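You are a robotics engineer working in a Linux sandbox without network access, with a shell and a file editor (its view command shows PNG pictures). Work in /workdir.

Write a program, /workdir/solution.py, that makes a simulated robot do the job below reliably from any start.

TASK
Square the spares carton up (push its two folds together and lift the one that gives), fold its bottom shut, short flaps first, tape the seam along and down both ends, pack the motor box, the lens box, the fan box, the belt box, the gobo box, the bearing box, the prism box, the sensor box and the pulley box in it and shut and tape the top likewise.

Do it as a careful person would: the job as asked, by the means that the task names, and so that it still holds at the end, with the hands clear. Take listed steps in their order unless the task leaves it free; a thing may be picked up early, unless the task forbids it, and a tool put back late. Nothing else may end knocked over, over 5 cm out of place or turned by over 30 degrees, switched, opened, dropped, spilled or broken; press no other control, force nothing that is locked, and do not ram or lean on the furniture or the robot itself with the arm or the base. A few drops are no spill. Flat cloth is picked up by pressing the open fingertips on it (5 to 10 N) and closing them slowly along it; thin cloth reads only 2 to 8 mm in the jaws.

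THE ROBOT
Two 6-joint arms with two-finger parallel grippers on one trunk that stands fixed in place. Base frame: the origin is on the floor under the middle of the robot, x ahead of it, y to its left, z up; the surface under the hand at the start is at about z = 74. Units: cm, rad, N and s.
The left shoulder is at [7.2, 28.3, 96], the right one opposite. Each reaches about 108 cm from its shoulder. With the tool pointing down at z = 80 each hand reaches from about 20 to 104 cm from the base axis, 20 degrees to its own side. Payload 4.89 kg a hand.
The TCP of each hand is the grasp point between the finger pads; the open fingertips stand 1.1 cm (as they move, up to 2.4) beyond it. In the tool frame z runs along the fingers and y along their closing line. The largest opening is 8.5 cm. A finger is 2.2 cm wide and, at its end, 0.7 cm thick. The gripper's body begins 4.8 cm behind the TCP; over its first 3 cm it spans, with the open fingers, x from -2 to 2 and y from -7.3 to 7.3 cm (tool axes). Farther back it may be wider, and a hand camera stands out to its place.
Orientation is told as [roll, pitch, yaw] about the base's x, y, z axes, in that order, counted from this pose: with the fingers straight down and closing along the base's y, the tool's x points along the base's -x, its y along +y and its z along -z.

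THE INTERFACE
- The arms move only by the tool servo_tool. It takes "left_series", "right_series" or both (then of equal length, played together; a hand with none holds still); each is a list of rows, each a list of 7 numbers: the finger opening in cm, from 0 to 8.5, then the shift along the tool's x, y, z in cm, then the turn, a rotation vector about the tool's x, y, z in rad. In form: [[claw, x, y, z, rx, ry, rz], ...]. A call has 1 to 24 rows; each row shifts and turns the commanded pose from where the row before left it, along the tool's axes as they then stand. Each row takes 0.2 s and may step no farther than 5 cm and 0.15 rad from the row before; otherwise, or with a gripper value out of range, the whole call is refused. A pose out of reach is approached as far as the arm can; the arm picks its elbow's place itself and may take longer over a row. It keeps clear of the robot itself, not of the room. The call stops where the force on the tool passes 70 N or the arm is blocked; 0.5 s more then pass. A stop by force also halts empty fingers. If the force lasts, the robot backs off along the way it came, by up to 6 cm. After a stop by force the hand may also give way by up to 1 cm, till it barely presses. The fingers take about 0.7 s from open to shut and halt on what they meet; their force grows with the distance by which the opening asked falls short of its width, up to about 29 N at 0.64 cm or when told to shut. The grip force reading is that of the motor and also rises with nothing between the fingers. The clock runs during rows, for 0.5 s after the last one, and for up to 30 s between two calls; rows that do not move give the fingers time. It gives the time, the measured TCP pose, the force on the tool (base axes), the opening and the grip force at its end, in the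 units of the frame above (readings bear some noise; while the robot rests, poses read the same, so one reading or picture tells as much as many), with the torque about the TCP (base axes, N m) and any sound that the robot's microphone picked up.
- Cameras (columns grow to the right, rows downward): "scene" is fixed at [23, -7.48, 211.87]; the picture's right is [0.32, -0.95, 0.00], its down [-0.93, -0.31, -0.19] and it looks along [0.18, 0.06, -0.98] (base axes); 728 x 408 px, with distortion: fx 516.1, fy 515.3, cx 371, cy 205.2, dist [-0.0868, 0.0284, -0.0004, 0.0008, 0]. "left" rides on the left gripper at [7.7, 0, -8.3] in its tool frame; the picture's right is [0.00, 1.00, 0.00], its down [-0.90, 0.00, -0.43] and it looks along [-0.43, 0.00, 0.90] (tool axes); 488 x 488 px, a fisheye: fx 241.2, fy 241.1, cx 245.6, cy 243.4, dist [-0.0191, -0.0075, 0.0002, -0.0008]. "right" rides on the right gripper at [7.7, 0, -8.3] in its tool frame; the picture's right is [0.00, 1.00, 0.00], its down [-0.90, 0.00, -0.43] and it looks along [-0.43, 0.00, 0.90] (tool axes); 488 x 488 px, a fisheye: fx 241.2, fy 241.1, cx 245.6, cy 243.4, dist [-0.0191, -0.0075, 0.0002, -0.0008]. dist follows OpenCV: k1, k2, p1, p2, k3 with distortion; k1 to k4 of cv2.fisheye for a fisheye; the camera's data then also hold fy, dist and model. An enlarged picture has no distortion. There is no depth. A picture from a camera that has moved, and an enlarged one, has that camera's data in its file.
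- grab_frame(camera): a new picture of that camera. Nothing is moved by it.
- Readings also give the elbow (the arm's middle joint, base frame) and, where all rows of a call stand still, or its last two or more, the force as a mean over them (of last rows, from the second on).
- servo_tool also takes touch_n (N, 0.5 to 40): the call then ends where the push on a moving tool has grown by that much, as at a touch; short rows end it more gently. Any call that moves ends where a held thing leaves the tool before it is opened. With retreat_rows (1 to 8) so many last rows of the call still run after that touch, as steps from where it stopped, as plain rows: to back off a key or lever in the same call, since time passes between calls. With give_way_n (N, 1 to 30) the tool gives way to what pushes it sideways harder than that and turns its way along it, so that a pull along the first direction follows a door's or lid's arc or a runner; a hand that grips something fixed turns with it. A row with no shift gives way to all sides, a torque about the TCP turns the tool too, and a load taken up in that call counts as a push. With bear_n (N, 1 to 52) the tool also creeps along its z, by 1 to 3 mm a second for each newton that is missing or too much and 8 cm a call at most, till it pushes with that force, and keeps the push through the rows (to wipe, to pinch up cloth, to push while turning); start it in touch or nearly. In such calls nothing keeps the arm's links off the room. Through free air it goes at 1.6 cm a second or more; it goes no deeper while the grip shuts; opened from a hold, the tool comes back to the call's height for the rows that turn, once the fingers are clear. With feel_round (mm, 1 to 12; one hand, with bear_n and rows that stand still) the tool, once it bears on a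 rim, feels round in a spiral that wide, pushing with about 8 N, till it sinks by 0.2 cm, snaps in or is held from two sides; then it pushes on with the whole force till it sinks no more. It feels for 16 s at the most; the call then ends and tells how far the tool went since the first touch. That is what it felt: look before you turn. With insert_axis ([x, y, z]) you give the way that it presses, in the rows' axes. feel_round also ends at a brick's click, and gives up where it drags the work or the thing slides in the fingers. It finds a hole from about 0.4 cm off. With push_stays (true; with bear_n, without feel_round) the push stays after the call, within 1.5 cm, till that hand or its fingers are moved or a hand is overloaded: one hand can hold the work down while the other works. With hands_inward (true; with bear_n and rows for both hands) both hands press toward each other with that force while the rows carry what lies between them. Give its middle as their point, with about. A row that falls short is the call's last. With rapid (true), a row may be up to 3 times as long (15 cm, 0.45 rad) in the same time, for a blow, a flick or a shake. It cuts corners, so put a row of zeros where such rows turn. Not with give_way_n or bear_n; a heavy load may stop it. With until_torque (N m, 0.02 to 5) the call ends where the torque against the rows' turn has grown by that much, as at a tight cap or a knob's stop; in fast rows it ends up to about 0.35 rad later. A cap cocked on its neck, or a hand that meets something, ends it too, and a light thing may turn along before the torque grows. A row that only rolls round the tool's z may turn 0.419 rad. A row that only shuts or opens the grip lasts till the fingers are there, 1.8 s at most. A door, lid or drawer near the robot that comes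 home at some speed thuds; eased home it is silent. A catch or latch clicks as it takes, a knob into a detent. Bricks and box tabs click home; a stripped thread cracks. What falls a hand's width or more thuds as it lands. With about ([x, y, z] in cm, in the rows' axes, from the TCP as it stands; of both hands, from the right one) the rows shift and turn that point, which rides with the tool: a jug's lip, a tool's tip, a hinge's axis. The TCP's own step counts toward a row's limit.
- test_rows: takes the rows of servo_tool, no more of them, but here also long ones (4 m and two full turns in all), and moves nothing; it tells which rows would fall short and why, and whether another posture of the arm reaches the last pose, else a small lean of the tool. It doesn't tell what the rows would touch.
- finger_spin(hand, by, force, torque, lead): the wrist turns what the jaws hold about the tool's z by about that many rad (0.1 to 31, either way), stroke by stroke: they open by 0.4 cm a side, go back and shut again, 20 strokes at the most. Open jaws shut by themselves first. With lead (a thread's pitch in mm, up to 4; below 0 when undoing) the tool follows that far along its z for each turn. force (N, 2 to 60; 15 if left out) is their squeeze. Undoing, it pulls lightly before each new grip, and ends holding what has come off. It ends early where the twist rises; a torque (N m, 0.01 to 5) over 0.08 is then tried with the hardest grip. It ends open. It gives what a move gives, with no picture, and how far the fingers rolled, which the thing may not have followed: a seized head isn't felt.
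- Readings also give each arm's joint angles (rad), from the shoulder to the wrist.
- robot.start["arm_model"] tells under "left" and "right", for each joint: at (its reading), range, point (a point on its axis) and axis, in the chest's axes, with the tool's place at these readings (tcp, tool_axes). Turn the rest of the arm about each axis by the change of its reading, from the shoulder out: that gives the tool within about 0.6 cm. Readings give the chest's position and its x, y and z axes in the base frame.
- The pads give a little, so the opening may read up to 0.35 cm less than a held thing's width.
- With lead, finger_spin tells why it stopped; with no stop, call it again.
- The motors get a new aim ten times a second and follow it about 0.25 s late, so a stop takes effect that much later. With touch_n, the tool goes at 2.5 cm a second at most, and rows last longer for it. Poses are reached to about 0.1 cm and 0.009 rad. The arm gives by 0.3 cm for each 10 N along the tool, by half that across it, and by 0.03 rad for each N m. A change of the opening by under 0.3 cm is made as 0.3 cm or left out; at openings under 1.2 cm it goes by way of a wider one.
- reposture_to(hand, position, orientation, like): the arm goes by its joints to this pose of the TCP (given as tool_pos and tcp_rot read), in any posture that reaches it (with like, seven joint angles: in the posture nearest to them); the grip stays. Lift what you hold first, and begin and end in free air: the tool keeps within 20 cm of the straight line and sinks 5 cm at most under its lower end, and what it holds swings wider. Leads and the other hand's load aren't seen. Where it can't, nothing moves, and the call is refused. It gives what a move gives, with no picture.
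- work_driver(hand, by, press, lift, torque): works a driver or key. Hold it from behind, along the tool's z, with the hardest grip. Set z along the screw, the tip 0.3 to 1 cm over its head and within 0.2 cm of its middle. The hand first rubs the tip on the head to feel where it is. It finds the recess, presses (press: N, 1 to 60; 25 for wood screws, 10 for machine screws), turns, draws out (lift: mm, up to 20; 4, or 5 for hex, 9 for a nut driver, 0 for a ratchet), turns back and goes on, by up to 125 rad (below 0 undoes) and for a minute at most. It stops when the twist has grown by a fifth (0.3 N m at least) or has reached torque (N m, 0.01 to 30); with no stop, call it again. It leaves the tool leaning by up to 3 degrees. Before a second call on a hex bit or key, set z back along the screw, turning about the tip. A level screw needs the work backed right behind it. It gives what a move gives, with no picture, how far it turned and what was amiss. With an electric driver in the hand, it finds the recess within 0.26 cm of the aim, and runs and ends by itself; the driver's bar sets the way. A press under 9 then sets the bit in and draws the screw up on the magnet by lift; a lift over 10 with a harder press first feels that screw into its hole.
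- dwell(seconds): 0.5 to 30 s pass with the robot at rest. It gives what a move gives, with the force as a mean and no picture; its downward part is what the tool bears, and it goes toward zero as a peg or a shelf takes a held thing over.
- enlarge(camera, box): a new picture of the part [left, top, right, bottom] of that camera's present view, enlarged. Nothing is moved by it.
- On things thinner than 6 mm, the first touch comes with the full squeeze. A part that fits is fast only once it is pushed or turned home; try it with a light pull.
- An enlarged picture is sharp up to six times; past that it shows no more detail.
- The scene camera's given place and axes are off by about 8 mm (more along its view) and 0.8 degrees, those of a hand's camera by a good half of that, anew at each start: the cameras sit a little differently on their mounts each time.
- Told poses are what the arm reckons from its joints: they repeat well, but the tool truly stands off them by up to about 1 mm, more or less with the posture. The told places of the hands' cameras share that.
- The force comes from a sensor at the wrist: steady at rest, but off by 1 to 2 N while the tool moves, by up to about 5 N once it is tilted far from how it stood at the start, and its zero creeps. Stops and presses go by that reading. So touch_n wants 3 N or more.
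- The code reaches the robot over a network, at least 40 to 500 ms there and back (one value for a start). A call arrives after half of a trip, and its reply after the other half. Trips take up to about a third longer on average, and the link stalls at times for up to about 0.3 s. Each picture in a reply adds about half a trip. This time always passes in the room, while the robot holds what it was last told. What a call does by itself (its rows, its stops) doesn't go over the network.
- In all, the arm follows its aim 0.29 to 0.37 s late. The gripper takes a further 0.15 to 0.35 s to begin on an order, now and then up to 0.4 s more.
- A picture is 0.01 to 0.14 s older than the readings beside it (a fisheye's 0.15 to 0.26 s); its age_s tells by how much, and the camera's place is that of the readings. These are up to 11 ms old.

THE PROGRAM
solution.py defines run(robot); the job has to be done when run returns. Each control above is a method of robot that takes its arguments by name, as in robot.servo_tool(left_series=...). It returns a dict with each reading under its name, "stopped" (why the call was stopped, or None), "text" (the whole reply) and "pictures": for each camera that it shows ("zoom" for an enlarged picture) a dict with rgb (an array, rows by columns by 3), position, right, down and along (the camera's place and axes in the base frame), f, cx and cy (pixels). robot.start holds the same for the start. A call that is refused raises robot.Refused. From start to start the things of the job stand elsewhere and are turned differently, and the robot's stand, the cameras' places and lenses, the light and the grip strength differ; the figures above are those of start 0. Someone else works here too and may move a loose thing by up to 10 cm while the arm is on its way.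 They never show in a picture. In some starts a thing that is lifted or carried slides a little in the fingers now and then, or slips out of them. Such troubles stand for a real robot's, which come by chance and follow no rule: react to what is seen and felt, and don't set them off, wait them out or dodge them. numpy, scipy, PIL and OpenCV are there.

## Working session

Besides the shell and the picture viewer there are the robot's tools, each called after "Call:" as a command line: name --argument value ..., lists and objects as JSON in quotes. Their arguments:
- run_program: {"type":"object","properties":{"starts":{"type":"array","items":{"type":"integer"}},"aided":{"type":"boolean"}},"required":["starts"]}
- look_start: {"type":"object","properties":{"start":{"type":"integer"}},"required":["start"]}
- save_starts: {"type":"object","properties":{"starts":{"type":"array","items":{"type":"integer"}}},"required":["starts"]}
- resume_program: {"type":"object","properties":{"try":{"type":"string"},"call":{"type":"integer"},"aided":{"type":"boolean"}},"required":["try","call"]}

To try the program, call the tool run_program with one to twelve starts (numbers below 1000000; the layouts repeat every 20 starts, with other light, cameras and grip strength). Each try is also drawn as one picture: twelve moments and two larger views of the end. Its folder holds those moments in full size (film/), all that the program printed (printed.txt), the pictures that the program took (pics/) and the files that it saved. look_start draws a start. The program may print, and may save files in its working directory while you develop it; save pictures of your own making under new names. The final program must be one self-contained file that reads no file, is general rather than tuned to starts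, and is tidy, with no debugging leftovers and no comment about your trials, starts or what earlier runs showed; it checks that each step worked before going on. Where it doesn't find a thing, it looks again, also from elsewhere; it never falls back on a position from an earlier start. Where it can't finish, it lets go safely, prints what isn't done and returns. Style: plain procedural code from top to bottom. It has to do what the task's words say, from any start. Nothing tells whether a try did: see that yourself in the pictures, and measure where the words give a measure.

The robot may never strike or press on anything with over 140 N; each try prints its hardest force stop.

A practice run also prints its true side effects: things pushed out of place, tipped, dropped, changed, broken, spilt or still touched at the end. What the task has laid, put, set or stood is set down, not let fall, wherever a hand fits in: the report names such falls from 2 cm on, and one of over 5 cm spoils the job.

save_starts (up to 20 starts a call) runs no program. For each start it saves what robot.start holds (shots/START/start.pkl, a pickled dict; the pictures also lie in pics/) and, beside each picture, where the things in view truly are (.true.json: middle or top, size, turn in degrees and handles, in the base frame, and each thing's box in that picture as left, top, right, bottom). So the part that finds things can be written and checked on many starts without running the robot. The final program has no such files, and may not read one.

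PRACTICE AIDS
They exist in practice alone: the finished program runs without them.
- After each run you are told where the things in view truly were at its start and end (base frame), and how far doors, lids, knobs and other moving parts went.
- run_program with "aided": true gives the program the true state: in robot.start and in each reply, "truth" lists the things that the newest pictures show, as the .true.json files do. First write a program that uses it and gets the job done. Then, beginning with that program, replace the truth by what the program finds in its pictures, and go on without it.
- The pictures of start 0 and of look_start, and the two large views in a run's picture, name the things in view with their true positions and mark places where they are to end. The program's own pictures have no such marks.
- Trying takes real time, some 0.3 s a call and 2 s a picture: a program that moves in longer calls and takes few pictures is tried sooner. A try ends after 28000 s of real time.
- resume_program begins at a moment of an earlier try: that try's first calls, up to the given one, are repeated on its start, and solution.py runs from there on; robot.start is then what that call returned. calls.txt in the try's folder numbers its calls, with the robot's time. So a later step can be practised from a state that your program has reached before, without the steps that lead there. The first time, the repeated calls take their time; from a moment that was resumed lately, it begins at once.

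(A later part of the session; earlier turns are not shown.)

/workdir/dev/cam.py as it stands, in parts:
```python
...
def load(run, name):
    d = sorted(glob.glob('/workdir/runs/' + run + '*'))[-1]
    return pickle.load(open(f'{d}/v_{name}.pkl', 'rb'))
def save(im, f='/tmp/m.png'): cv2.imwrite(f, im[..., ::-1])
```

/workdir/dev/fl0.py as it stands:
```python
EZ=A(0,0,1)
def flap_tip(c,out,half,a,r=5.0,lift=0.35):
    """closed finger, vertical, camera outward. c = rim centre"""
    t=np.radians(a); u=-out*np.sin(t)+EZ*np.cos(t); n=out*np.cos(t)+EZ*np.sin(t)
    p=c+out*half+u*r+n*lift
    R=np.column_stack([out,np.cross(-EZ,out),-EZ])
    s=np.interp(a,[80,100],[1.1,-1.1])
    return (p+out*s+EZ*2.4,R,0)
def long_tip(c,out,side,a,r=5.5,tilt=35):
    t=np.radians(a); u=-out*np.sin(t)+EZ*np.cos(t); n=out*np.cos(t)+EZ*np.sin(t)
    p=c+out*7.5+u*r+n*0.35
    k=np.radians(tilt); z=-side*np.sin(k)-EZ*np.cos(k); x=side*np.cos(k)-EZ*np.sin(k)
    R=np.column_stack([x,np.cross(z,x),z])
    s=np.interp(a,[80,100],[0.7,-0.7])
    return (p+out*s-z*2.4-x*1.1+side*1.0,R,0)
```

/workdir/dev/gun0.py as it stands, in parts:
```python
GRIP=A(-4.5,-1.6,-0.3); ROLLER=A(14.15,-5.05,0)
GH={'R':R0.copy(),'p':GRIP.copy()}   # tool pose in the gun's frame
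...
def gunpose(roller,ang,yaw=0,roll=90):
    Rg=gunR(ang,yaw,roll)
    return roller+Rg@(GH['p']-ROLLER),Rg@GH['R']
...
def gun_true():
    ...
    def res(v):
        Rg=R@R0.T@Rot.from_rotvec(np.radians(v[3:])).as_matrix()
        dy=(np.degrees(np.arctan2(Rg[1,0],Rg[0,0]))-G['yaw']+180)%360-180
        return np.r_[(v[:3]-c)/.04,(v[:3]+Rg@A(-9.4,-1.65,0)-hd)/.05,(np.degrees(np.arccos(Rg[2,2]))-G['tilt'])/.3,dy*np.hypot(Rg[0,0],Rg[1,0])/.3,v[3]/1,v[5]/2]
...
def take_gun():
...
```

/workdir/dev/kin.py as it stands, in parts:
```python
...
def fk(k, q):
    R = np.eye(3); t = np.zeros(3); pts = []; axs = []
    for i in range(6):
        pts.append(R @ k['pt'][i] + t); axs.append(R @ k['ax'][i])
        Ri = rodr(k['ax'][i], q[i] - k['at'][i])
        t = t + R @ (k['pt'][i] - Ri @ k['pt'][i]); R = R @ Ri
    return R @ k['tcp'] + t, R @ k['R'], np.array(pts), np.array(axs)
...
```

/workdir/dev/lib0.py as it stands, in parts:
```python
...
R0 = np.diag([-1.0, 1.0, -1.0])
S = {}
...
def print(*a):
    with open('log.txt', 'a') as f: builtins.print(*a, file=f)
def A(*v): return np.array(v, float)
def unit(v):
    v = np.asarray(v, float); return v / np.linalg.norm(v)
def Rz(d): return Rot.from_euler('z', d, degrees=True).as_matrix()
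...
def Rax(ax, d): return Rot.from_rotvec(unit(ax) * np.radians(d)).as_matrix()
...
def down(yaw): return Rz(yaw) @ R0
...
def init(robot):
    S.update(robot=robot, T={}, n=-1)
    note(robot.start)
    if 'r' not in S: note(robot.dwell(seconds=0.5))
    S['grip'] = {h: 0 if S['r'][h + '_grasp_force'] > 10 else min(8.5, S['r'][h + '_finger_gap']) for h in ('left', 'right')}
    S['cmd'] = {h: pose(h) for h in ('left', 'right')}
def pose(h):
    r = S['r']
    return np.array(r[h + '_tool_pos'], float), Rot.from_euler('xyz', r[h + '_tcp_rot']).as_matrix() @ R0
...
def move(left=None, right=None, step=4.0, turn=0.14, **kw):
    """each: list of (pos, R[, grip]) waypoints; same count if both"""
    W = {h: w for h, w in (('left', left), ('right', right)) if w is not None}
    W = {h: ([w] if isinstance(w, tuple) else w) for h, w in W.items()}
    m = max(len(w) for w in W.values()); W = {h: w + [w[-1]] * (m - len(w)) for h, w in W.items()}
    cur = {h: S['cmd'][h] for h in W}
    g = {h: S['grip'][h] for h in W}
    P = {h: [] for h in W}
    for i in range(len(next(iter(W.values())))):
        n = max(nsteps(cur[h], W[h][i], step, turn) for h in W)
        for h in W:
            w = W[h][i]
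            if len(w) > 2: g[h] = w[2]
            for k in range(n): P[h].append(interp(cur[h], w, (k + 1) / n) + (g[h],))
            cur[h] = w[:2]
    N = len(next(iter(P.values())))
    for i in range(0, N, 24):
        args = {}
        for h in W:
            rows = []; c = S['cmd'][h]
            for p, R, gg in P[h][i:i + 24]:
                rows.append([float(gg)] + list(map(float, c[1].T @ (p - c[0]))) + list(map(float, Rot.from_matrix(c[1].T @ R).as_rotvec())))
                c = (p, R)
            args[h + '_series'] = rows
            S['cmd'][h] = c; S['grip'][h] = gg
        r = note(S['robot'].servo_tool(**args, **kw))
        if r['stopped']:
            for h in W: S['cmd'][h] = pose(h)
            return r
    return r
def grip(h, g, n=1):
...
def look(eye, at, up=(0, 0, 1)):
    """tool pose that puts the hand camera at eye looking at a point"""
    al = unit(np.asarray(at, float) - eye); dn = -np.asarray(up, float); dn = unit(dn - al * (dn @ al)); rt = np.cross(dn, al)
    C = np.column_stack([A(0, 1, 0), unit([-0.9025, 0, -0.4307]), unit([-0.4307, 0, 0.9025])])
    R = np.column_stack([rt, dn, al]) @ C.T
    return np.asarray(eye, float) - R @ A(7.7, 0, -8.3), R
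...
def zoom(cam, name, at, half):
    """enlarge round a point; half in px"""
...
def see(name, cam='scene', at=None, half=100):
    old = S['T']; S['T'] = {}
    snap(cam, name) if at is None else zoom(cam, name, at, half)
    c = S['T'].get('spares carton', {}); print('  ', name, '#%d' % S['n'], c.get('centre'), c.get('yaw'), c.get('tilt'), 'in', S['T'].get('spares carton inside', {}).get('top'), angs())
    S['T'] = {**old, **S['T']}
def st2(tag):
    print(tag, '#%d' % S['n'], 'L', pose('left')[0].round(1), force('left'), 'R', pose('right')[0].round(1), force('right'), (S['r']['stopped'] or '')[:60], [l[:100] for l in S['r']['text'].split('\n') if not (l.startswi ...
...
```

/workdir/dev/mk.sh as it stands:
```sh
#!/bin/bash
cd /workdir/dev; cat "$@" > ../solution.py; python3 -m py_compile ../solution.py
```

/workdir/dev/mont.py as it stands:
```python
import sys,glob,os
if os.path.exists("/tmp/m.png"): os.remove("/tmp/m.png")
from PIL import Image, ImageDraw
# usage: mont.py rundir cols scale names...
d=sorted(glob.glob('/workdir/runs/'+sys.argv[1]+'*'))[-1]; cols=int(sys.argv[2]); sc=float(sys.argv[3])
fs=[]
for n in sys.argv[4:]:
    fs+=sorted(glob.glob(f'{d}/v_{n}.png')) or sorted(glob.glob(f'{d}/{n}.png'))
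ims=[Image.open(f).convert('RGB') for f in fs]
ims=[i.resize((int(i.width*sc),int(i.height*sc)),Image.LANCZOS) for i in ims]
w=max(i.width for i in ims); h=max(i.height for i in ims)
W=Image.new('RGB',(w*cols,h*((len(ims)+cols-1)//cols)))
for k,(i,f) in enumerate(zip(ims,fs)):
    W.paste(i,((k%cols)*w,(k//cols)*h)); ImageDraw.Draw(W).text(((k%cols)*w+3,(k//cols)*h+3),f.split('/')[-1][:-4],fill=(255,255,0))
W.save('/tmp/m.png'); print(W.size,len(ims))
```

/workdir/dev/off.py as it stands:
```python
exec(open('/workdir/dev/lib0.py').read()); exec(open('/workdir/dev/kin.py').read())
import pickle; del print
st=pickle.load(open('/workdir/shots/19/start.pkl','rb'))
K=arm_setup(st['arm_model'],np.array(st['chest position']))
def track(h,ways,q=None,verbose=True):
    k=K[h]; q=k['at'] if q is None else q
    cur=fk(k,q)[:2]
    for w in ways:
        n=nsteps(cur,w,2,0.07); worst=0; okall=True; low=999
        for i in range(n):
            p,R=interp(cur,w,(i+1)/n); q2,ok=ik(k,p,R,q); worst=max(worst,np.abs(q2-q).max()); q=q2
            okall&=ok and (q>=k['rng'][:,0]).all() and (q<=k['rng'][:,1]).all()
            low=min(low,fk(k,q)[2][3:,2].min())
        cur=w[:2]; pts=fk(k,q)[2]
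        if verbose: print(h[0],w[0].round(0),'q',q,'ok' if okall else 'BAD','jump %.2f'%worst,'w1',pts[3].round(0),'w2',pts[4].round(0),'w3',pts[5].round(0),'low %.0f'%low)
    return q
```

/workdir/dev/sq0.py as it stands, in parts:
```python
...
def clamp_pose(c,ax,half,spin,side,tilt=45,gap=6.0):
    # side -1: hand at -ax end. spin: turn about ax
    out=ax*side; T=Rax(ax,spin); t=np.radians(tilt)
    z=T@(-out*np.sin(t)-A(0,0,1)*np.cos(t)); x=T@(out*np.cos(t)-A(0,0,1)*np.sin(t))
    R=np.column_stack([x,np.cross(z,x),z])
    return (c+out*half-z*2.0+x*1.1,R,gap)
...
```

Call:
resume_program --try "024_start0" --call 134 --aided true

```text
start 0: the program ran to its end; ended at 257 s after 25 calls; force stops 0; side effects: sp gun is still touched; picture: runs/025_start0/film.png
truly, at the start (base frame, cm): spares carton middle [46.0, -9.5, 74.2], turned -90.0 degrees; motor box middle [63.1, 11.8, 75.8], turned 100.0 degrees; spares carton inside top [41.8, -9.5, 81.8], turned -90.0 degrees; lens box middle [52.2, 30.8, 75.6], turned 163.0 degrees; fan box middle [35.6, 8.6, 75.2], turned 57.0 degrees; belt box middle [70.4, 11.7, 75.1], turned 138.0 degrees; gobo box middle [49.8, 12.4, 75.0], turned -85.0 degrees; bearing box middle [64.1, -5.2, 75.4], turned -148.0 degrees; prism box middle [38.6, 20.4, 75.5], turned 104.0 degrees; sensor box middle [62.1, 26.1, 75.0], turned 176.0 degrees; pulley box middle [48.8, 21.8, 75.3], turned -110.0 degrees; spares carton back top flap middle [54.6, -24.5, 75.1], turned to 0.0 degrees (shut 90.0, open 0.0); carton leaflet middle [88.9, -15.0, 87.3], turned -90.0 degrees; spares carton front top flap middle [54.6, -9.5, 74.2], turned to 0.0 degrees (shut 90.0, open 0.0); spares carton left top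 flap middle [54.2, -6.0, 74.8], turned to 0.0 degrees (shut 90.0, open 0.0); spares carton back wall middle [46.0, -24.5, 75.1], turned to 178.0 degrees (shut 90.0, open 0.0)
truly, at the end (base frame, cm): spares carton middle [40.0, -3.6, 86.4], turned -85.0 degrees; motor box middle [63.1, 11.8, 75.8], turned 100.0 degrees; spares carton inside top [47.6, -2.9, 90.6], turned -85.0 degrees; lens box middle [52.2, 30.8, 75.6], turned 163.0 degrees; fan box middle [35.5, 10.9, 75.2], turned 71.0 degrees; belt box middle [70.4, 11.7, 75.1], turned 138.0 degrees; gobo box middle [49.8, 12.4, 75.0], turned -85.0 degrees; bearing box middle [64.1, -5.2, 75.4], turned -148.0 degrees; prism box middle [38.6, 20.4, 75.5], turned 104.0 degrees; sensor box middle [62.1, 26.1, 75.0], turned 176.0 degrees; pulley box middle [48.8, 21.8, 75.3], turned -110.0 degrees; red tape gun middle [46.7, 8.5, 103.7], turned -87.0 degrees; spares carton back bottom flap middle [51.5, -3.3, 91.2], turned to 90.3 degrees (shut 90.0, open 0.0); spares carton left bottom flap middle [46.9, 4.1, 90.8], turned to 90.2 degrees (shut 90.0, open 0.0); spares carton back wall middle [55.3, -3.0, 86.4], turned to 92.6 degrees (shut 90.0, open 0.0); spares carton left wall middle [46.7, 7.9, 86.4], turned to 87.4 degrees (shut 90.0, open 0.0)
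truly, parts that move: spares carton back top flap turns from 90 (shut) to 0 (open) degrees: 0 at the start, 0 to 0 on the way, 0 at the end; spares carton front top flap turns from 90 (shut) to 0 (open) degrees: 0 at the start, 0 to 0 on the way, 0 at the end; spares carton left top flap turns from 90 (shut) to 0 (open) degrees: 0 at the start, 0 to 0 on the way, 0 at the end; spares carton back wall turns from 90 (shut) to 0 (open) degrees: 178 at the start, 92.6 to 178 on the way, 92.6 at the end; spares carton left bottom flap turns from 90 (shut) to 0 (open) degrees: 90.2 at the start, 90.2 to 90.2 on the way, 90.2 at the end; spares carton left wall turns from 90 (shut) to 0 (open) degrees: 87.4 at the start, 87.4 to 87.4 on the way, 87.4 at the end; spares carton front bottom flap turns from 90 (shut) to 0 (open) degrees: 90.3 at the start, 90.3 to 90.3 on the way, 90.3 at the end; spares carton back bottom flap turns from 90 (shut) to 0 (open) degrees: 90.3 at the start, 90.3 to 90.3 on the way, 90.3 at the end
```

```bash
cd /workdir; cat runs/025*/log.txt; tail -1 runs/025*/calls.txt; cd dev; python3 mont.py 025 2 0.9 end z-5 l0 l
```

```text
away #1 L [ 61.8  10.2 102.7] [-0.1 -0.3  0.5] R [ 48.4 -10.2 111.3] [ 0.2 -5.   3.3]  
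   away #3 [40.0, -3.6, 86.4] -85.0 90 in [47.6, -2.9, 90.6] bbf=90.3 fbf=90.3 lbf=90.2 rbf=90.0
   gun slip [0.43 0.5  0.3 ] grip at [-4.73 -1.7  -0.06] roller [48.04 -6.78 92.48]
lean #4 L [ 61.8  10.2 102.7] [-0.6 -0.2  0.5] R [ 46.6  13.6 104.2] [ 0.4 -4.9  0.1]  ['heard: rip, rip, rip']
end #5 L [ 61.8  10.2 102.7] [-0.2 -0.3  0.4] R [ 46.   21.6 104.1] [ 0.4 -4.7  0.2]  ['heard: rip, rip']
   end #6 [40.0, -3.6, 86.4] -85.0 90 in [47.6, -2.9, 90.6] bbf=90.3 bw=92.6 lbf=90.2 lw=87.4
   gun slip [-0.34 -0.48  1.72] grip at [-4.63 -1.67 -0.03] roller [46.74  6.41 92.55]
hold #9 L [ 62.8  -4.6 102.3] [0.2 0.1 0.8] R [ 46.1  21.6 104.1] [ 0.1 -4.4  1.8]  
c0 #10 L [ 62.8  -4.6 102.3] [0.2 0.1 0.7] R [ 46.1  21.6 104.1] [ 0.1 -4.5  1.6]  
c30 #11 L [ 62.8  -4.6 102.3] [ 0.3 -0.2  0.6] R [ 46.1  21.6 104.1] [ 0.2 -4.4  1.5]  
c60 #12 L [ 62.8  -4.6 102.3] [0.1 0.  0.6] R [ 46.1  21.8 103.9] [-0.1 -4.9  2.1]  
c90 #13 L [ 62.8  -4.6 102.3] [0.3 0.  0.7] R [ 46.   22.  103.6] [ 0.5 -3.4  4.7]  
z-1 #14 L [ 62.8  -4.6 102.3] [0.2 0.  0.8] R [ 46.   22.  102.7] [ 0.  -2.9  4.7]  ['heard: rip']
z-3 #15 L [ 62.8  -4.6 102.3] [ 0.2 -0.1  0.7] R [ 46.   21.9 100.6] [ 0.2 -3.   4.7]  
z-5 #16 L [ 62.8  -4.6 102.3] [ 0.1 -0.1  0.6] R [46.  22.  98.7] [ 1.1 -2.9  5.4]  ['heard: rip']
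   z-5 #17 [40.0, -3.6, 86.4] -85.0 90 in [47.6, -2.9, 90.6] bbf=90.3 bw=92.6 lw=87.4 rbf=90.0
   gun slip [-0.46 -1.05 18.32] grip at [-4.96 -1.71 -0.11] roller [46.8   3.59 92.5 ]
a35 #18 L [ 62.8  -4.6 102.3] [0.  0.  0.7] R [ 46.   20.8 100. ] [ 0.4 -2.6  5.7]  
a40 #19 L [ 62.8  -4.6 102.3] [0.4 0.1 0.4] R [ 46.2  19.6 101.1] [ 0.4 -2.3  6.1]  ['heard: rip']
a45 #20 L [ 62.8  -4.6 102.3] [0.1 0.1 0.7] R [ 46.2  18.3 102.1] [-0.1 -2.6  6.6]  
a50 #21 L [ 62.8  -4.6 102.3] [ 0.1 -0.1  0.5] R [ 46.4  16.9 103.1] [ 0.2 -2.1  7.9]  ['heard: rip']
a55 #22 L [ 62.8  -4.6 102.3] [ 0.4 -0.3  0.6] R [ 46.5  15.4 103.9] [ 1.3 -3.   9.1]  
a60 #23 L [ 62.8  -4.6 102.3] [0.1 0.1 0.4] R [ 46.6  13.9 104.6] [ 0.6 -1.6 11. ]  ['heard: rip']
   a60 #24 [40.0, -3.6, 86.4] -85.0 90 in [47.6, -2.9, 90.6] bbf=90.3 bw=92.6 lbf=90.2 lw=87.4
   gun slip [-0.18 -1.2  27.57] grip at [-5.2  -1.71 -0.17] roller [47.12 -1.47 92.43]
159 256.4 s grab_frame
(1310, 878) 4
```

View /tmp/m.png

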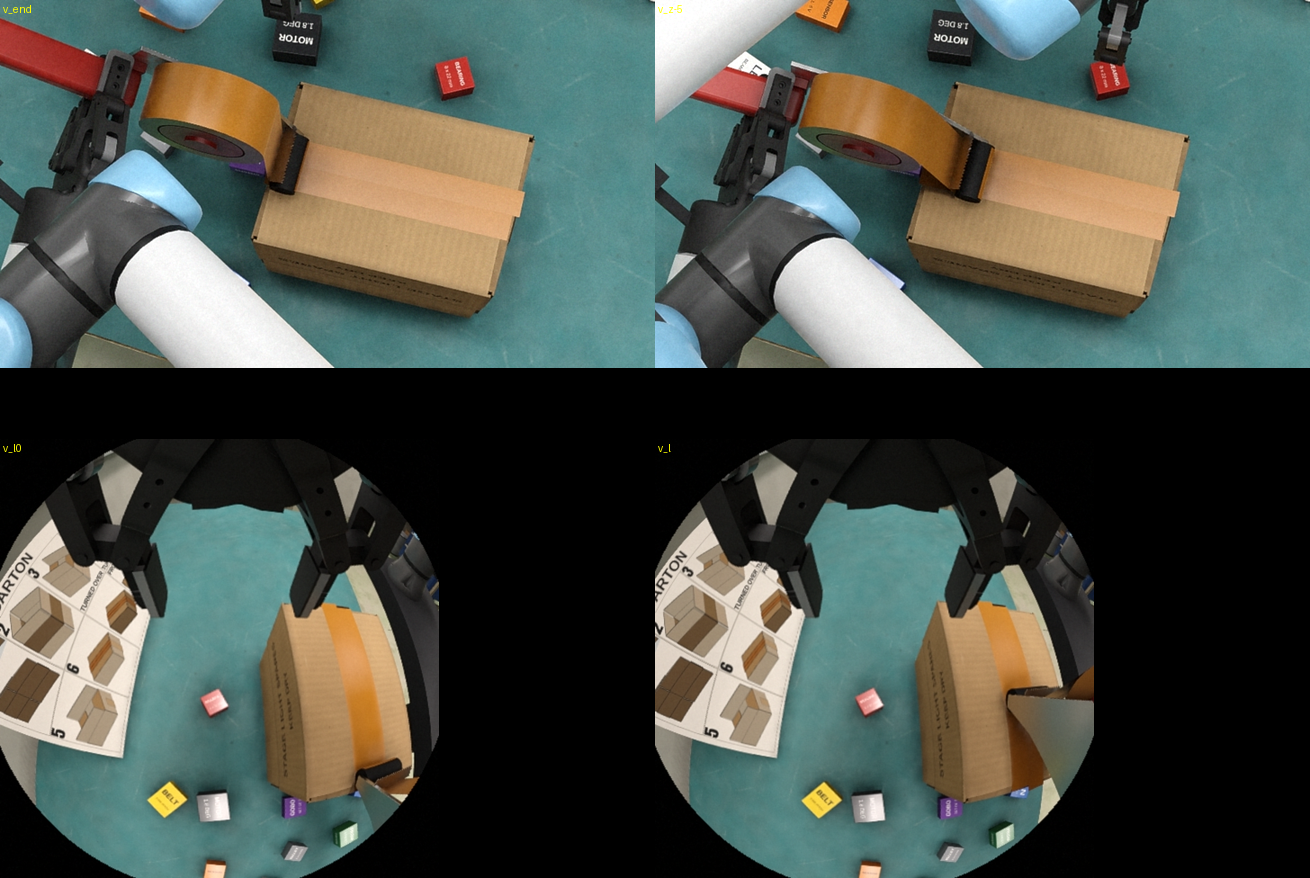

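```bash
cd /workdir; ls runs/025_start0/film; python3 - <<'EOF'
import pickle,numpy as np
st=pickle.load(open('/workdir/shots/0/start.pkl','rb'))
for h in ('left','right'):
    m=st['arm_model'][h]
    for k in m: print(h,k,np.round(np.array(m[k]),2).tolist())
EOF
python3 -c "
from PIL import Image
import glob
f=sorted(glob.glob('/workdir/runs/025_start0/film/*'))
print(f)
Image.open(f[10]).save('/tmp/m.png')"
```

```text
00_202s.png
01_212s.png
02_212s.png
03_225s.png
04_225s.png
05_229s.png
06_229s.png
07_242s.png
08_242s.png
09_255s.png
10_255s.png
11_257s.png
left at [-0.09, 0.28, 0.0, 1.62, 1.9, 1.57, -0.09]
left range [[-2.97, 2.97], [-1.66, 1.95], [0.0, 0.0], [0.03, 2.86], [-1.15, 4.76], [-2.97, 2.97], [-3.05, 3.05]]
left point [[6.0, 42.0, 0.0], [7.23, 28.25, 0.0], [7.23, 28.25, 0.0], [17.61, 42.34, 40.89], [54.61, 45.65, 28.36], [55.74, 33.0, 28.36], [65.7, 33.89, 18.36]]
left axis [[0.0, 0.0, -1.0], [-0.09, 1.0, 0.0], [0.0, 0.0, 0.0], [-0.09, 1.0, 0.0], [0.09, -1.0, 0.0], [1.0, 0.09, 0.0], [-0.0, -0.0, 1.0]]
['/workdir/runs/025_start0/film/00_202s.png', '/workdir/runs/025_start0/film/01_212s.png', '/workdir/runs/025_start0/film/02_212s.png', '/workdir/runs/025_start0/film/03_225s.png', '/workdir/runs/025_start0/film/04_225s.png', '/workdir/runs/025_start0/film/05_229s.png', '/workdir/runs/025_start0/film/06_229s.png', '/workdir/runs/025_start0/film/07_242s.png', '/workdir/runs/025_start0/film/08_242s.png', '/workdir/runs/025_start0/film/09_255s.png', '/workdir/runs/025_start0/film/10_255s.png', '/workdir/runs/025_start0/film/11_257s.png']Traceback (most recent call last):
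    return bound(*args, **kwds)
numpy._core._exceptions._UFuncOutputCastingError: Cannot cast ufunc 'multiply' output from dtype('float64') to dtype('bool') with casting rule 'same_kind'

During handling of the above exception, another exception occurred:

Traceback (most recent call last):
  File "<stdin>", line 5, in <module>
numpy._core._exceptions._UFuncOutputCastingError: Cannot cast ufunc 'multiply' output from dtype('float64') to dtype('bool') with casting rule 'same_kind'
```

View /tmp/m.png

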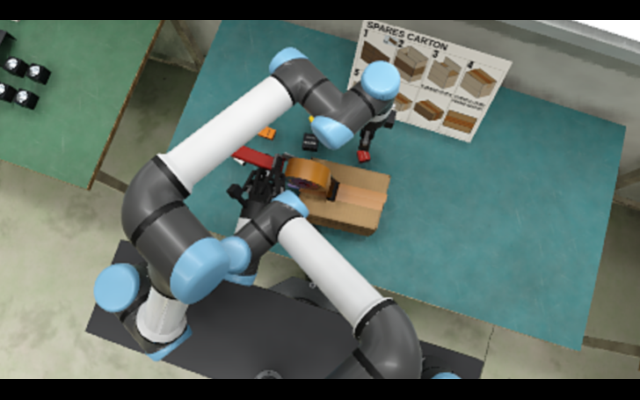

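```bash
cd /workdir/dev; python3 - <<'EOF'
s=open('lib0.py').read()
s=s.replace("""        if r['stopped']:
            for h in W: S['cmd'][h] = pose(h)
            return r
""","""        extra = [l[:260] for l in r['text'].split('\\n') if not l.split(':')[0] in r and not l.startswith('heard')]
        if extra: print('      !!', extra)
        if r['stopped'] or 'short' in r['text']:
            for h in W: S['cmd'][h] = pose(h)
            return r
""")
open('lib0.py','w').write(s)
EOF
cat > e7.py <<'EOF'
def run(robot):
    init(robot)
    c=A(47.7,-2.9,91.5); Y=-86; ex=Rz(Y)@A(1,0,0); ey=np.cross(EZ,ex)
    GH['p']=A(-4.72,-1.67,-0.08)
    def G(s,z,ang): return gunpose(c+ex*s+EZ*z,ang,Y)
    def rep(tag,pic=False):
        st2(tag)
        if pic: see(tag,'scene',c-ex*5,70); gun_true()
    RL=down(Y)
    move(left=[(c-ex*7+EZ*8,RL),(c-ex*12+ey*15+EZ*12,RL),look(A(68,32,100),c-ex*11-EZ*3,(0,0,-1))]); rep('away')
    move(right=[G(2,0.8,70),G(0,0.7,50),G(-2,0.7,30)],step=1.5,turn=0.08); rep('lean')
    move(right=G(-10,0.7,30),step=1); rep('end',1)
    for a in (0,30,60,90):
        r=0.9; t=np.radians(a)
        move(right=G(-11.35-r*np.sin(t),r*np.cos(t),30),step=0.5); rep('c%d'%a,a==90)
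    for z in (-1,-3,-5):
        move(right=G(-12.25,z,30),step=0.5); rep('z%d'%z,z==-5)
    zoom('left','l0',c-ex*11-EZ*3,80)
    for a in (35,40,45,50,55,60):
        move(right=G(-12.25,-5,a),turn=0.04); rep('a%d'%a,a==60)
    zoom('left','l',c-ex*11-EZ*3,80)
EOF
./mk.sh lib0.py fl0.py gun0.py e7.py
```

```text
(no output)
```

Call:
resume_program --try "024_start0" --call 134 --aided true

```text
start 0: the program ran to its end; ended at 255 s after 23 calls; force stops 0; side effects: sp gun is still touched; picture: runs/026_start0/film.png
truly, at the start (base frame, cm): spares carton middle [46.0, -9.5, 74.2], turned -90.0 degrees; motor box middle [63.1, 11.8, 75.8], turned 100.0 degrees; spares carton inside top [41.8, -9.5, 81.8], turned -90.0 degrees; lens box middle [52.2, 30.8, 75.6], turned 163.0 degrees; fan box middle [35.6, 8.6, 75.2], turned 57.0 degrees; belt box middle [70.4, 11.7, 75.1], turned 138.0 degrees; gobo box middle [49.8, 12.4, 75.0], turned -85.0 degrees; bearing box middle [64.1, -5.2, 75.4], turned -148.0 degrees; prism box middle [38.6, 20.4, 75.5], turned 104.0 degrees; sensor box middle [62.1, 26.1, 75.0], turned 176.0 degrees; pulley box middle [48.8, 21.8, 75.3], turned -110.0 degrees; spares carton back top flap middle [54.6, -24.5, 75.1], turned to 0.0 degrees (shut 90.0, open 0.0); carton leaflet middle [88.9, -15.0, 87.3], turned -90.0 degrees; spares carton front top flap middle [54.6, -9.5, 74.2], turned to 0.0 degrees (shut 90.0, open 0.0); spares carton left top flap middle [54.2, -6.0, 74.8], turned to 0.0 degrees (shut 90.0, open 0.0); spares carton back wall middle [46.0, -24.5, 75.1], turned to 178.0 degrees (shut 90.0, open 0.0)
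truly, at the end (base frame, cm): spares carton middle [40.0, -3.6, 86.4], turned -85.0 degrees; motor box middle [63.1, 11.8, 75.8], turned 100.0 degrees; spares carton inside top [47.6, -2.9, 90.6], turned -85.0 degrees; lens box middle [52.2, 30.8, 75.6], turned 163.0 degrees; fan box middle [35.5, 10.9, 75.2], turned 71.0 degrees; belt box middle [70.4, 11.7, 75.1], turned 138.0 degrees; gobo box middle [49.8, 12.4, 75.0], turned -85.0 degrees; bearing box middle [64.1, -5.2, 75.4], turned -148.0 degrees; prism box middle [38.6, 20.4, 75.5], turned 104.0 degrees; sensor box middle [62.1, 26.1, 75.0], turned 176.0 degrees; pulley box middle [48.8, 21.8, 75.3], turned -110.0 degrees; red tape gun middle [46.5, 10.8, 103.9], turned -87.0 degrees; spares carton left bottom flap middle [46.9, 4.1, 90.8], turned to 90.2 degrees (shut 90.0, open 0.0); spares carton left wall middle [46.8, 7.9, 86.4], turned to 87.4 degrees (shut 90.0, open 0.0); spares carton front bottom flap middle [43.8, -3.3, 91.2], turned to 90.3 degrees (shut 90.0, open 0.0); spares carton back bottom flap middle [51.5, -3.3, 91.2], turned to 90.3 degrees (shut 90.0, open 0.0)
truly, parts that move: spares carton back top flap turns from 90 (shut) to 0 (open) degrees: 0 at the start, 0 to 0 on the way, 0 at the end; spares carton front top flap turns from 90 (shut) to 0 (open) degrees: 0 at the start, 0 to 0 on the way, 0 at the end; spares carton left top flap turns from 90 (shut) to 0 (open) degrees: 0 at the start, 0 to 0 on the way, -0 at the end; spares carton back wall turns from 90 (shut) to 0 (open) degrees: 178 at the start, 178 to 178 on the way, 178 at the end; spares carton left bottom flap turns from 90 (shut) to 0 (open) degrees: 90.2 at the start, 90.2 to 90.2 on the way, 90.2 at the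 end; spares carton left wall turns from 90 (shut) to 0 (open) degrees: 87.4 at the start, 87.4 to 87.4 on the way, 87.4 at the end; spares carton front bottom flap turns from 90 (shut) to 0 (open) degrees: 90.3 at the start, 90.3 to 90.3 on the way, 90.3 at the end; spares carton back bottom flap turns from 90 (shut) to 0 (open) degrees: 90.3 at the start, 90.2 to 90.3 on the way, 90.3 at the end
```

```bash
cd /workdir; cat runs/026*/log.txt; tail -1 runs/026*/calls.txt; cd dev; python3 mont.py 026 2 0.9 z-5 a60 l0 l
```

```text
away #1 L [60.5 23.5 98.8] [1.5 1.8 2.2] R [ 48.4 -10.2 111.3] [ 0.8 -4.7  3.1]  
lean #2 L [60.5 23.5 98.8] [1.6 1.7 1.8] R [ 46.6  13.6 104.2] [ 0.2 -5.  -0.4]  ['heard: rip, rip, rip']
end #3 L [60.5 23.5 98.8] [1.4 1.9 1.8] R [ 46.   21.6 104.1] [ 0.  -5.1  0.8]  ['heard: rip, rip']
   end #5 [40.0, -3.6, 86.4] -85.0 90 in [47.6, -2.9, 90.6] bbf=90.3 fbf=90.3 lbf=90.2 lw=87.4
   gun slip [-0.72 -0.51  1.51] grip at [-4.68 -1.7  -0.07] roller [46.76  6.41 92.56]
c0 #6 L [60.5 23.5 98.8] [1.6 1.9 1.6] R [ 46.   23.  104.3] [ 0.3 -3.8 -1.6]  
c30 #7 L [60.5 23.5 98.8] [1.8 1.7 1.8] R [ 46.   23.  104.3] [ 0.4 -3.4 -1.7]  
c60 #8 L [60.5 23.5 98.8] [1.6 1.7 1.7] R [ 46.   23.  104.3] [ 0.5 -3.6 -1.7]  
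c90 #9 L [60.5 23.5 98.8] [1.8 1.6 1.9] R [ 46.   23.  104.3] [ 0.4 -3.6 -1.3]  
   c90 #10 [40.0, -3.6, 86.4] -85.0 90 in [47.6, -2.9, 90.6] bbf=90.3 lbf=90.2 ltf=-0.0 lw=87.4
   gun slip [-0.43 -0.81  1.48] grip at [-4.65 -1.69 -0.07] roller [46.63  7.93 92.51]
z-1 #11 L [60.5 23.5 98.8] [1.3 1.8 2. ] R [ 46.   23.  104.3] [ 0.5 -3.7 -1.5]  
z-3 #12 L [60.5 23.5 98.8] [1.6 1.9 1.7] R [ 46.   23.  104.3] [ 0.3 -3.7 -1.4]  
z-5 #13 L [60.5 23.5 98.8] [1.7 1.5 1.8] R [ 46.   23.  104.3] [ 0.6 -3.6 -1.6]  
   z-5 #14 [40.0, -3.6, 86.4] -85.0 90 in [47.6, -2.9, 90.6] bbf=90.3 lbf=90.2 ltf=-0.0 lw=87.4
   gun slip [-0.43 -0.81  1.48] grip at [-4.65 -1.69 -0.07] roller [46.63  7.93 92.51]
a35 #16 L [60.5 23.5 98.8] [1.7 1.6 1.8] R [ 46.   23.  104.3] [ 0.3 -3.6 -1.5]  
a40 #17 L [60.5 23.5 98.8] [1.6 1.9 1.9] R [ 46.1  21.7 101.4] [ 0.6 -2.3  6.4]  ['heard: rip']
a45 #18 L [60.5 23.5 98.8] [1.6 2.  1.7] R [ 46.1  20.4 102.4] [ 0.4 -3.1  7.2]  ['heard: rip']
a50 #19 L [60.5 23.5 98.8] [1.5 1.8 1.8] R [ 46.2  18.9 103.4] [-0.1 -3.   7.9]  
a55 #20 L [60.5 23.5 98.8] [1.4 2.  1.6] R [ 46.3  17.5 104.2] [-0.2 -1.7 10. ]  ['heard: rip']
a60 #21 L [60.5 23.5 98.8] [1.7 1.8 1.5] R [ 46.4  15.9 104.9] [-0.4 -2.6 11.4]  
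   a60 #22 [40.0, -3.6, 86.4] -85.0 90 in [47.6, -2.9, 90.6] bbf=90.3 fbf=90.3 lbf=90.2 lw=87.4
   gun slip [-0.27 -1.09 26.09] grip at [-4.93 -1.68 -0.2 ] roller [46.88  1.21 92.27]
157 254.9 s enlarge
(1310, 878) 4
```

View /tmp/m.png

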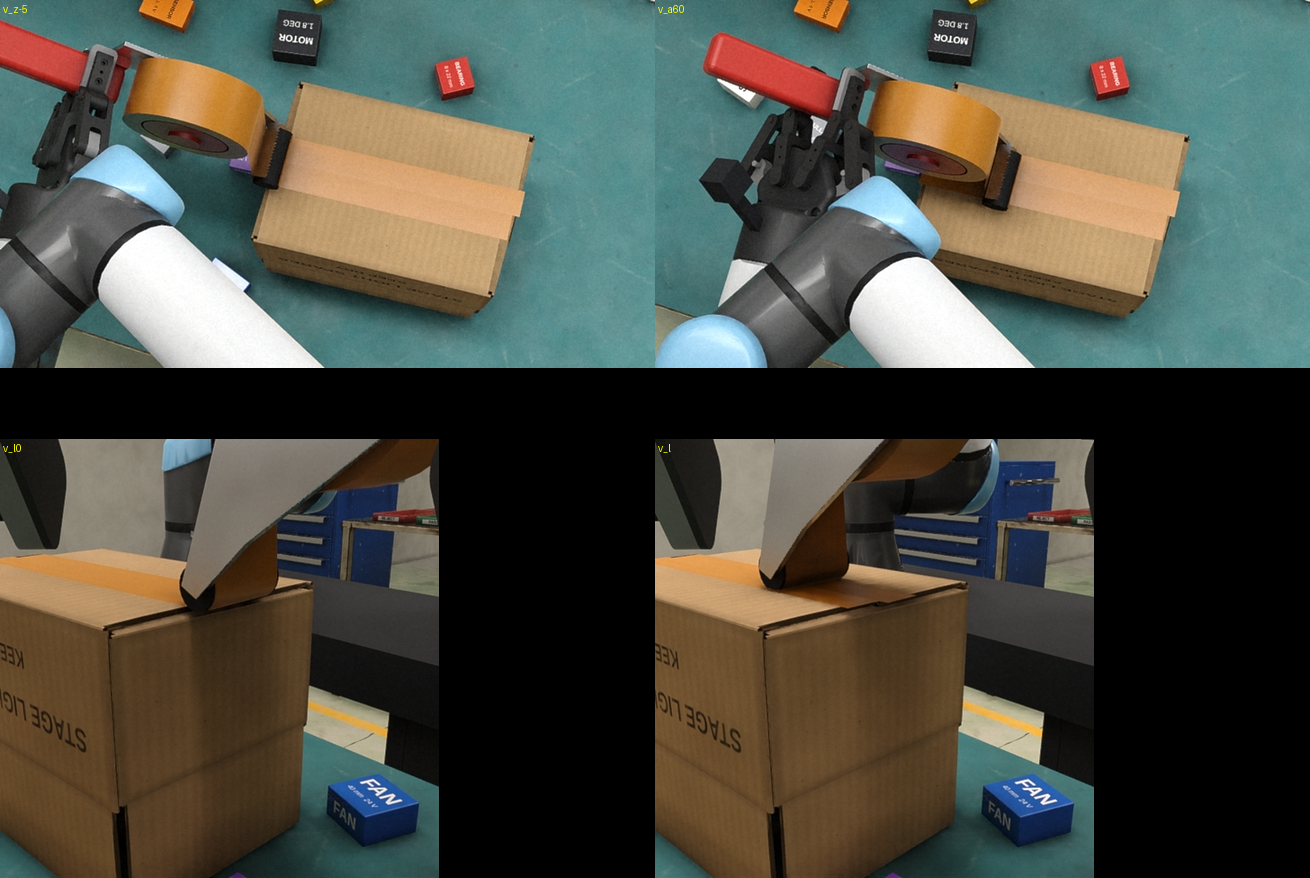

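```bash
cd /workdir/dev
cat >> off.py <<'EOF'
exec(open('/workdir/dev/gun0.py').read())
def caps(h,q,gun=False):
    k=K[h]; p,R,pts,ax=fk(k,q); n=unit(pts[1]-pts[0])
    el_in=pts[2]+n*13.7
    C=[(pts[0]-A(0,0,15),pts[0]+A(0,0,2),6.3,'base'),(pts[0],pts[1]+n*2,6.0,'sh'),(pts[1],el_in,5.5,'up'),(el_in+n*2,pts[2],6,'el'),(pts[2],pts[3],4.4,'fore'),(pts[3]-n*2,pts[4],4.3,'w1'),
       (pts[4]-ax[4]*np.sign(ax[4]@(p-pts[4]))*2,p-R[:,2]*24.2,4.3,'w2'),(p-R[:,2]*26,p-R[:,2]*8,4.3,'w3'),(p-R[:,2]*7+R[:,1]*4,p-R[:,2]*7-R[:,1]*4,3,'kn'),(p+R[:,2]*1,p-R[:,2]*6,2,'fing'),(p+R@A(7.7,0,-9.5),p+R@A(5,0,-12),2.3,'cam')]
    if gun:
        Rg=R@R0.T; o=p-Rg@GRIP
        C+=[(o+Rg@A(-14.5,-1.6,0),o+Rg@A(-2,-1.6,0),1.8,'handle'),(o+Rg@A(4,.85,0),o+Rg@A(4,.85,0.01),5.9,'roll'),(o+Rg@A(8,-2,0),o+Rg@A(13,-4,0),3,'nose')]
    return C
def segd(a,b,c,d):
    u=b-a;v=d-c;w=a-c;A_=u@u;B=u@v;C_=v@v;D=u@w;E=v@w;den=A_*C_-B*B
    s=np.clip((B*E-C_*D)/den,0,1) if den>1e-9 else 0
    t=np.clip((B*s+E)/max(C_,1e-9),0,1); s=np.clip((B*t-D)/max(A_,1e-9),0,1)
    return np.linalg.norm(a+u*s-c-v*t)
def clear(C1,C2): return min((segd(a,b,c,d)-r-s,n+'-'+m) for a,b,r,n in C1 for c,d,s,m in C2)
def selfclear(C): return min(clear(C[:3],C[5:]),clear(C[4:5],C[8:]))
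def margin(h,q):
    m=np.minimum(q-K[h]['rng'][:,0],K[h]['rng'][:,1]-q); return m.min().round(2),int(m.argmin())+1
EOF
cat > o1.py <<'EOF'
exec(open('/workdir/dev/off.py').read())
c=A(47.7,-2.9,91.5); Y=-86; ex=Rz(Y)@A(1,0,0); ey=np.cross(A(0,0,1),ex); EZ=A(0,0,1)
G=lambda s,z,ang: gunpose(c+ex*s+EZ*z,ang,Y)
q=A(0.084, -0.332, 2.454, 0.548, -1.588, 0.0)
q=track('right',[G(12,-5,115),G(4,1,90),G(-10,.7,30),G(-11.35,.9,30),G(-12.25,-5,30)],q)
qr=track('right',[G(-10,.7,30)],q)
ql=track('left',[(A(62.8,-4.6,102.3),down(Y))])
print(clear(caps('left',ql),caps('right',qr,1)),selfclear(caps('right',qr,1)),margin('left',ql))
print(K['right']['rng'].T)
EOF
python3 o1.py
```

```text
r [ 50. -26. 102.] q [ 0.05 -0.23  2.51  0.71 -1.55  0.44] ok jump 0.06 w1 [ 26. -40. 112.] w2 [ 25. -28. 112.] w3 [ 35. -27. 102.] low 102
r [ 49. -10. 111.] q [ 0.63 -0.06  2.09  0.46 -2.13  0.  ] ok jump 0.08 w1 [ 32. -22. 121.] w2 [ 24. -12. 121.] w3 [ 34. -11. 111.] low 103
r [ 46.  21. 105.] q [ 1.1   0.66  1.3   0.39 -2.6  -1.05] ok jump 0.06 w1 [ 33.  14. 115.] w2 [ 22.  20. 115.] w3 [ 32.  21. 105.] low 105
r [ 46.  23. 105.] q [ 1.11  0.69  1.24  0.36 -2.62 -1.05] ok jump 0.05 w1 [ 33.  16. 115.] w2 [ 22.  21. 115.] w3 [ 32.  22. 105.] low 105
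r [46. 24. 99.] q [ 1.12  0.77  1.27  0.47 -2.62 -1.05] ok jump 0.04 w1 [ 33.  17. 109.] w2 [ 22.  22. 109.] w3 [32. 23. 99.] low 99
r [ 46.  21. 105.] q [ 1.1   0.66  1.3   0.39 -2.6  -1.05] ok jump 0.03 w1 [ 33.  14. 115.] w2 [ 22.  20. 115.] w3 [ 32.  21. 105.] low 100
l [ 63.  -5. 102.] q [ 0.5   0.58  1.12  1.7   1.57 -1.  ] ok jump 0.05 w1 [ 60.  11. 127.] w2 [ 54.   0. 127.] w3 [ 63.  -5. 116.] low 114
(np.float64(0.04398924675711857), 'up-w2') (np.float64(2.7208564078792286), 'fore-kn') (np.float64(1.08), 3)
[[-2.97 -1.66  0.03 -1.15 -2.97 -3.05]
 [ 2.97  1.95  2.86  4.76  2.97  3.05]]
```

```bash
cd /workdir/dev; cat > o1.py <<'EOF'
exec(open('/workdir/dev/off.py').read())
EZ=A(0,0,1)
c=A(47.7,-2.9,91.5); Y=-86; ex=Rz(Y)@A(1,0,0); ey=np.cross(A(0,0,1),ex)
G=lambda s,z,ang: gunpose(c+ex*s+EZ*z,ang,Y)
q0=A(0.084, -0.332, 2.454, 0.548, -1.588, 0.0)
qr=track('right',[G(-11.35,.7,30)],q0,0)
ql=track('left',[look(A(68,32,100),c-ex*11-EZ*3,(0,0,-1))],None,0)
print(clear(caps('left',ql),caps('right',qr,1)))
def tilt_pose(p,yaw,lean,side):  # hand leaning toward 'side'
    return p,Rax(np.cross(EZ,side),lean)@down(yaw)
for Y in (-90,-75,-60,-45):
  ex=Rz(Y)@A(1,0,0); ey=np.cross(EZ,ex)
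  for cx,cy in ((45,-10),(50,-5),(50,-12),(50,-20),(55,-12),(55,-20)):
    out=[]
    for top in (91.5,84.6):
        c=A(cx,cy,top); G=lambda s,z,ang: gunpose(c+ex*s+EZ*z,ang,Y)
        q=q0; res=[]
        l1=track('left',[(c-ex*7+EZ*1.3,down(Y))],None,0)
        l2=track('left',[(c+ex*2+EZ*1.3,down(Y))],None,0)
        l3=track('left',[tilt_pose(c-ex*4+ey*5.5+EZ*2.2,Y,25,ey)],None,0)
        for w,ls in ((G(12.5,-5,125),[l1]),(G(6,1,90),[l1]),(G(-11,1,30),[l2,l3]),(G(-12.5,-5,20),[l2,l3])):
            q=track('right',[w],q,0); C=caps('right',q,1)
            res.append('%s|%.0f|%.1f'%(' '.join('%.0f%s'%clear(caps('left',l),C) for l in ls),selfclear(C)[0],margin('right',q)[0]))
        if top>90: print(Y,cx,cy,res)
EOF
python3 o1.py
```

```text
(np.float64(-0.8784445018425915), 'up-w2')
-90 45 -10 ['17fing-nose|-2|0.1', '7w3-kn|7|0.6', '-0fore-w1 -0up-w2|2|0.3', '2w2-fore 3up-w2|2|0.3']
-90 50 -5 ['17fing-nose|7|0.3', '7w3-kn|7|0.8', '-1fore-w1 0up-w2|3|0.3', '3w2-fore 5up-w2|2|0.3']
-90 50 -12 ['17fing-nose|4|0.2', '7w3-kn|9|0.6', '-0fore-w1 -1up-w2|3|0.4', '3w2-fore 4up-w2|3|0.4']
-90 50 -20 ['17fing-nose|5|0.2', '7w3-kn|12|0.5', '1fore-w1 -4el-w2|4|0.5', '4w2-fore 2up-w2|4|0.5']
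-90 55 -12 ['17fing-nose|10|0.3', '7w3-kn|9|0.7', '-1fore-w1 -3el-w2|4|0.5', '4w2-fore 4up-w2|4|0.4']
-90 55 -20 ['17fing-nose|10|0.3', '7w3-kn|12|0.6', '1fore-w1 -7el-w2|5|0.6', '5w2-fore -2el-w2|4|0.5']
-75 45 -10 ['17fing-nose|7|0.3', '7w3-kn|12|0.5', '2w2-w1 3cam-roll|4|0.5', '6w2-fore 6up-w2|4|0.5']
-75 50 -5 ['17fing-nose|13|0.4', '7w3-kn|11|0.7', '1w2-w1 2up-w2|5|0.6', '6w2-fore 3up-w2|5|0.5']
-75 50 -12 ['17fing-nose|13|0.4', '7w3-kn|13|0.6', '1w2-w1 3cam-roll|6|0.6', '7w2-fore 6cam-roll|5|0.6']
-75 50 -20 ['17fing-nose|15|0.5', '7w3-kn|13|0.5', '2w2-w1 3cam-roll|7|0.8', '8w2-fore 6cam-roll|6|0.7']
-75 55 -12 ['17fing-nose|16|0.5', '7w3-kn|13|0.7', '2w2-w1 3el-w2|7|0.7', '7w2-fore 6up-w2|6|0.7']
-75 55 -20 ['17fing-nose|17|0.6', '7w3-kn|15|0.6', '2w2-w1 3cam-roll|8|0.8', '8cam-roll 6cam-roll|7|0.8']
-60 45 -10 ['17fing-nose|17|0.5', '7w3-kn|15|0.6', '3cam-roll 3cam-roll|7|0.8', '8cam-roll 6cam-roll|7|0.7']
-60 50 -5 ['17fing-nose|16|0.6', '7w3-kn|15|0.7', '3cam-roll 3cam-roll|8|0.8', '8cam-roll 6cam-roll|7|0.8']
-60 50 -12 ['17fing-nose|17|0.7', '7w3-kn|16|0.6', '3cam-roll 3cam-roll|9|0.8', '8cam-roll 6cam-roll|8|0.8']
-60 50 -20 ['17fing-nose|18|0.7', '7w3-kn|17|0.6', '3cam-roll 3cam-roll|10|0.6', '8cam-roll 6cam-roll|10|0.6']
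-60 55 -12 ['17fing-nose|17|0.8', '7w3-kn|16|0.8', '3cam-roll 3cam-roll|10|0.9', '8cam-roll 6cam-roll|9|0.9']
-60 55 -20 ['17fing-nose|18|0.8', '7w3-kn|17|0.7', '3cam-roll 3cam-roll|12|0.7', '8cam-roll 6cam-roll|11|0.7']
-45 45 -10 ['17fing-nose|18|0.8', '7w3-kn|18|0.7', '3cam-roll 3cam-roll|11|0.6', '8cam-roll 6cam-roll|10|0.6']
-45 50 -5 ['17fing-nose|18|0.9', '7w3-kn|17|0.8', '3cam-roll 3cam-roll|12|0.8', '8cam-roll 6cam-roll|11|0.7']
-45 50 -12 ['17fing-nose|18|0.9', '7w3-kn|18|0.8', '3cam-roll 3cam-roll|13|0.6', '8cam-roll 6cam-roll|12|0.6']
-45 50 -20 ['17fing-nose|19|1.0', '7w3-kn|18|0.7', '3cam-roll 3cam-roll|11|0.4', '8cam-roll 6cam-roll|11|0.3']
-45 55 -12 ['17fing-nose|18|1.1', '7w3-kn|18|0.9', '3cam-roll 3cam-roll|14|0.7', '8cam-roll 6cam-roll|13|0.6']
-45 55 -20 ['17fing-nose|18|1.1', '7w3-kn|18|0.9', '3cam-roll 3cam-roll|13|0.5', '8cam-roll 6cam-roll|13|0.4']
```

```bash
cd /workdir/dev
cat > e8.py <<'EOF'
def run(robot):
    init(robot)
    c=A(47.7,-2.9,86.35); ax=lambda y: Rz(y)@A(1,0,0)
    def both(c,Y,half,**kw): return move(left=clamp_pose(c,ax(Y),half,0,-1),right=clamp_pose(c,ax(Y),half,0,1),**kw)
    both(c+EZ*12,-86,16); both(c,-86,14); both(c,-86,10.9,step=0.3); st2('clamp')
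    both(c+EZ*1,-86,10.9,step=0.5); st2('up')
    c1=A(50,-16,86.35); Y=-55
    for t in (.25,.5,.75,1): both(c+(c1-c)*t+EZ,-86+31*t,10.9,step=1.5,turn=0.08)
    both(c1,Y,10.9,step=0.3); st2('down'); both(c1,Y,14,step=0.6); both(c1+EZ*12,Y,16); see('moved')
    c=A(c1[0],c1[1],91.5); ex=ax(Y); RL=down(Y)
    move(left=[(c-ex*7+EZ*12,RL,7),(c-ex*7+EZ*5,RL)],right=(A(50,-48,100),down(0)))
    move(left=(c-ex*7+EZ*0.6,RL),step=1); st2('hold'); see('held')
    S['T'].setdefault('red tape gun',dict(centre=[49.9,-46.8,76.9],yaw=5,tilt=0,handles=[[40.6,-49.2,76.9]]))
    ro=take_gun()
    move(right=gunpose(ro+EZ*6,90)); st2('lifted')
    move(right=[gunpose(A(62,-42,86),90,-30),gunpose(c+ex*17-EZ*5,100,Y)],turn=0.1); st2('there'); see('g1'); gun_true()
EOF
./mk.sh lib0.py fl0.py gun0.py sq0.py e8.py
```

```text
(no output)
```

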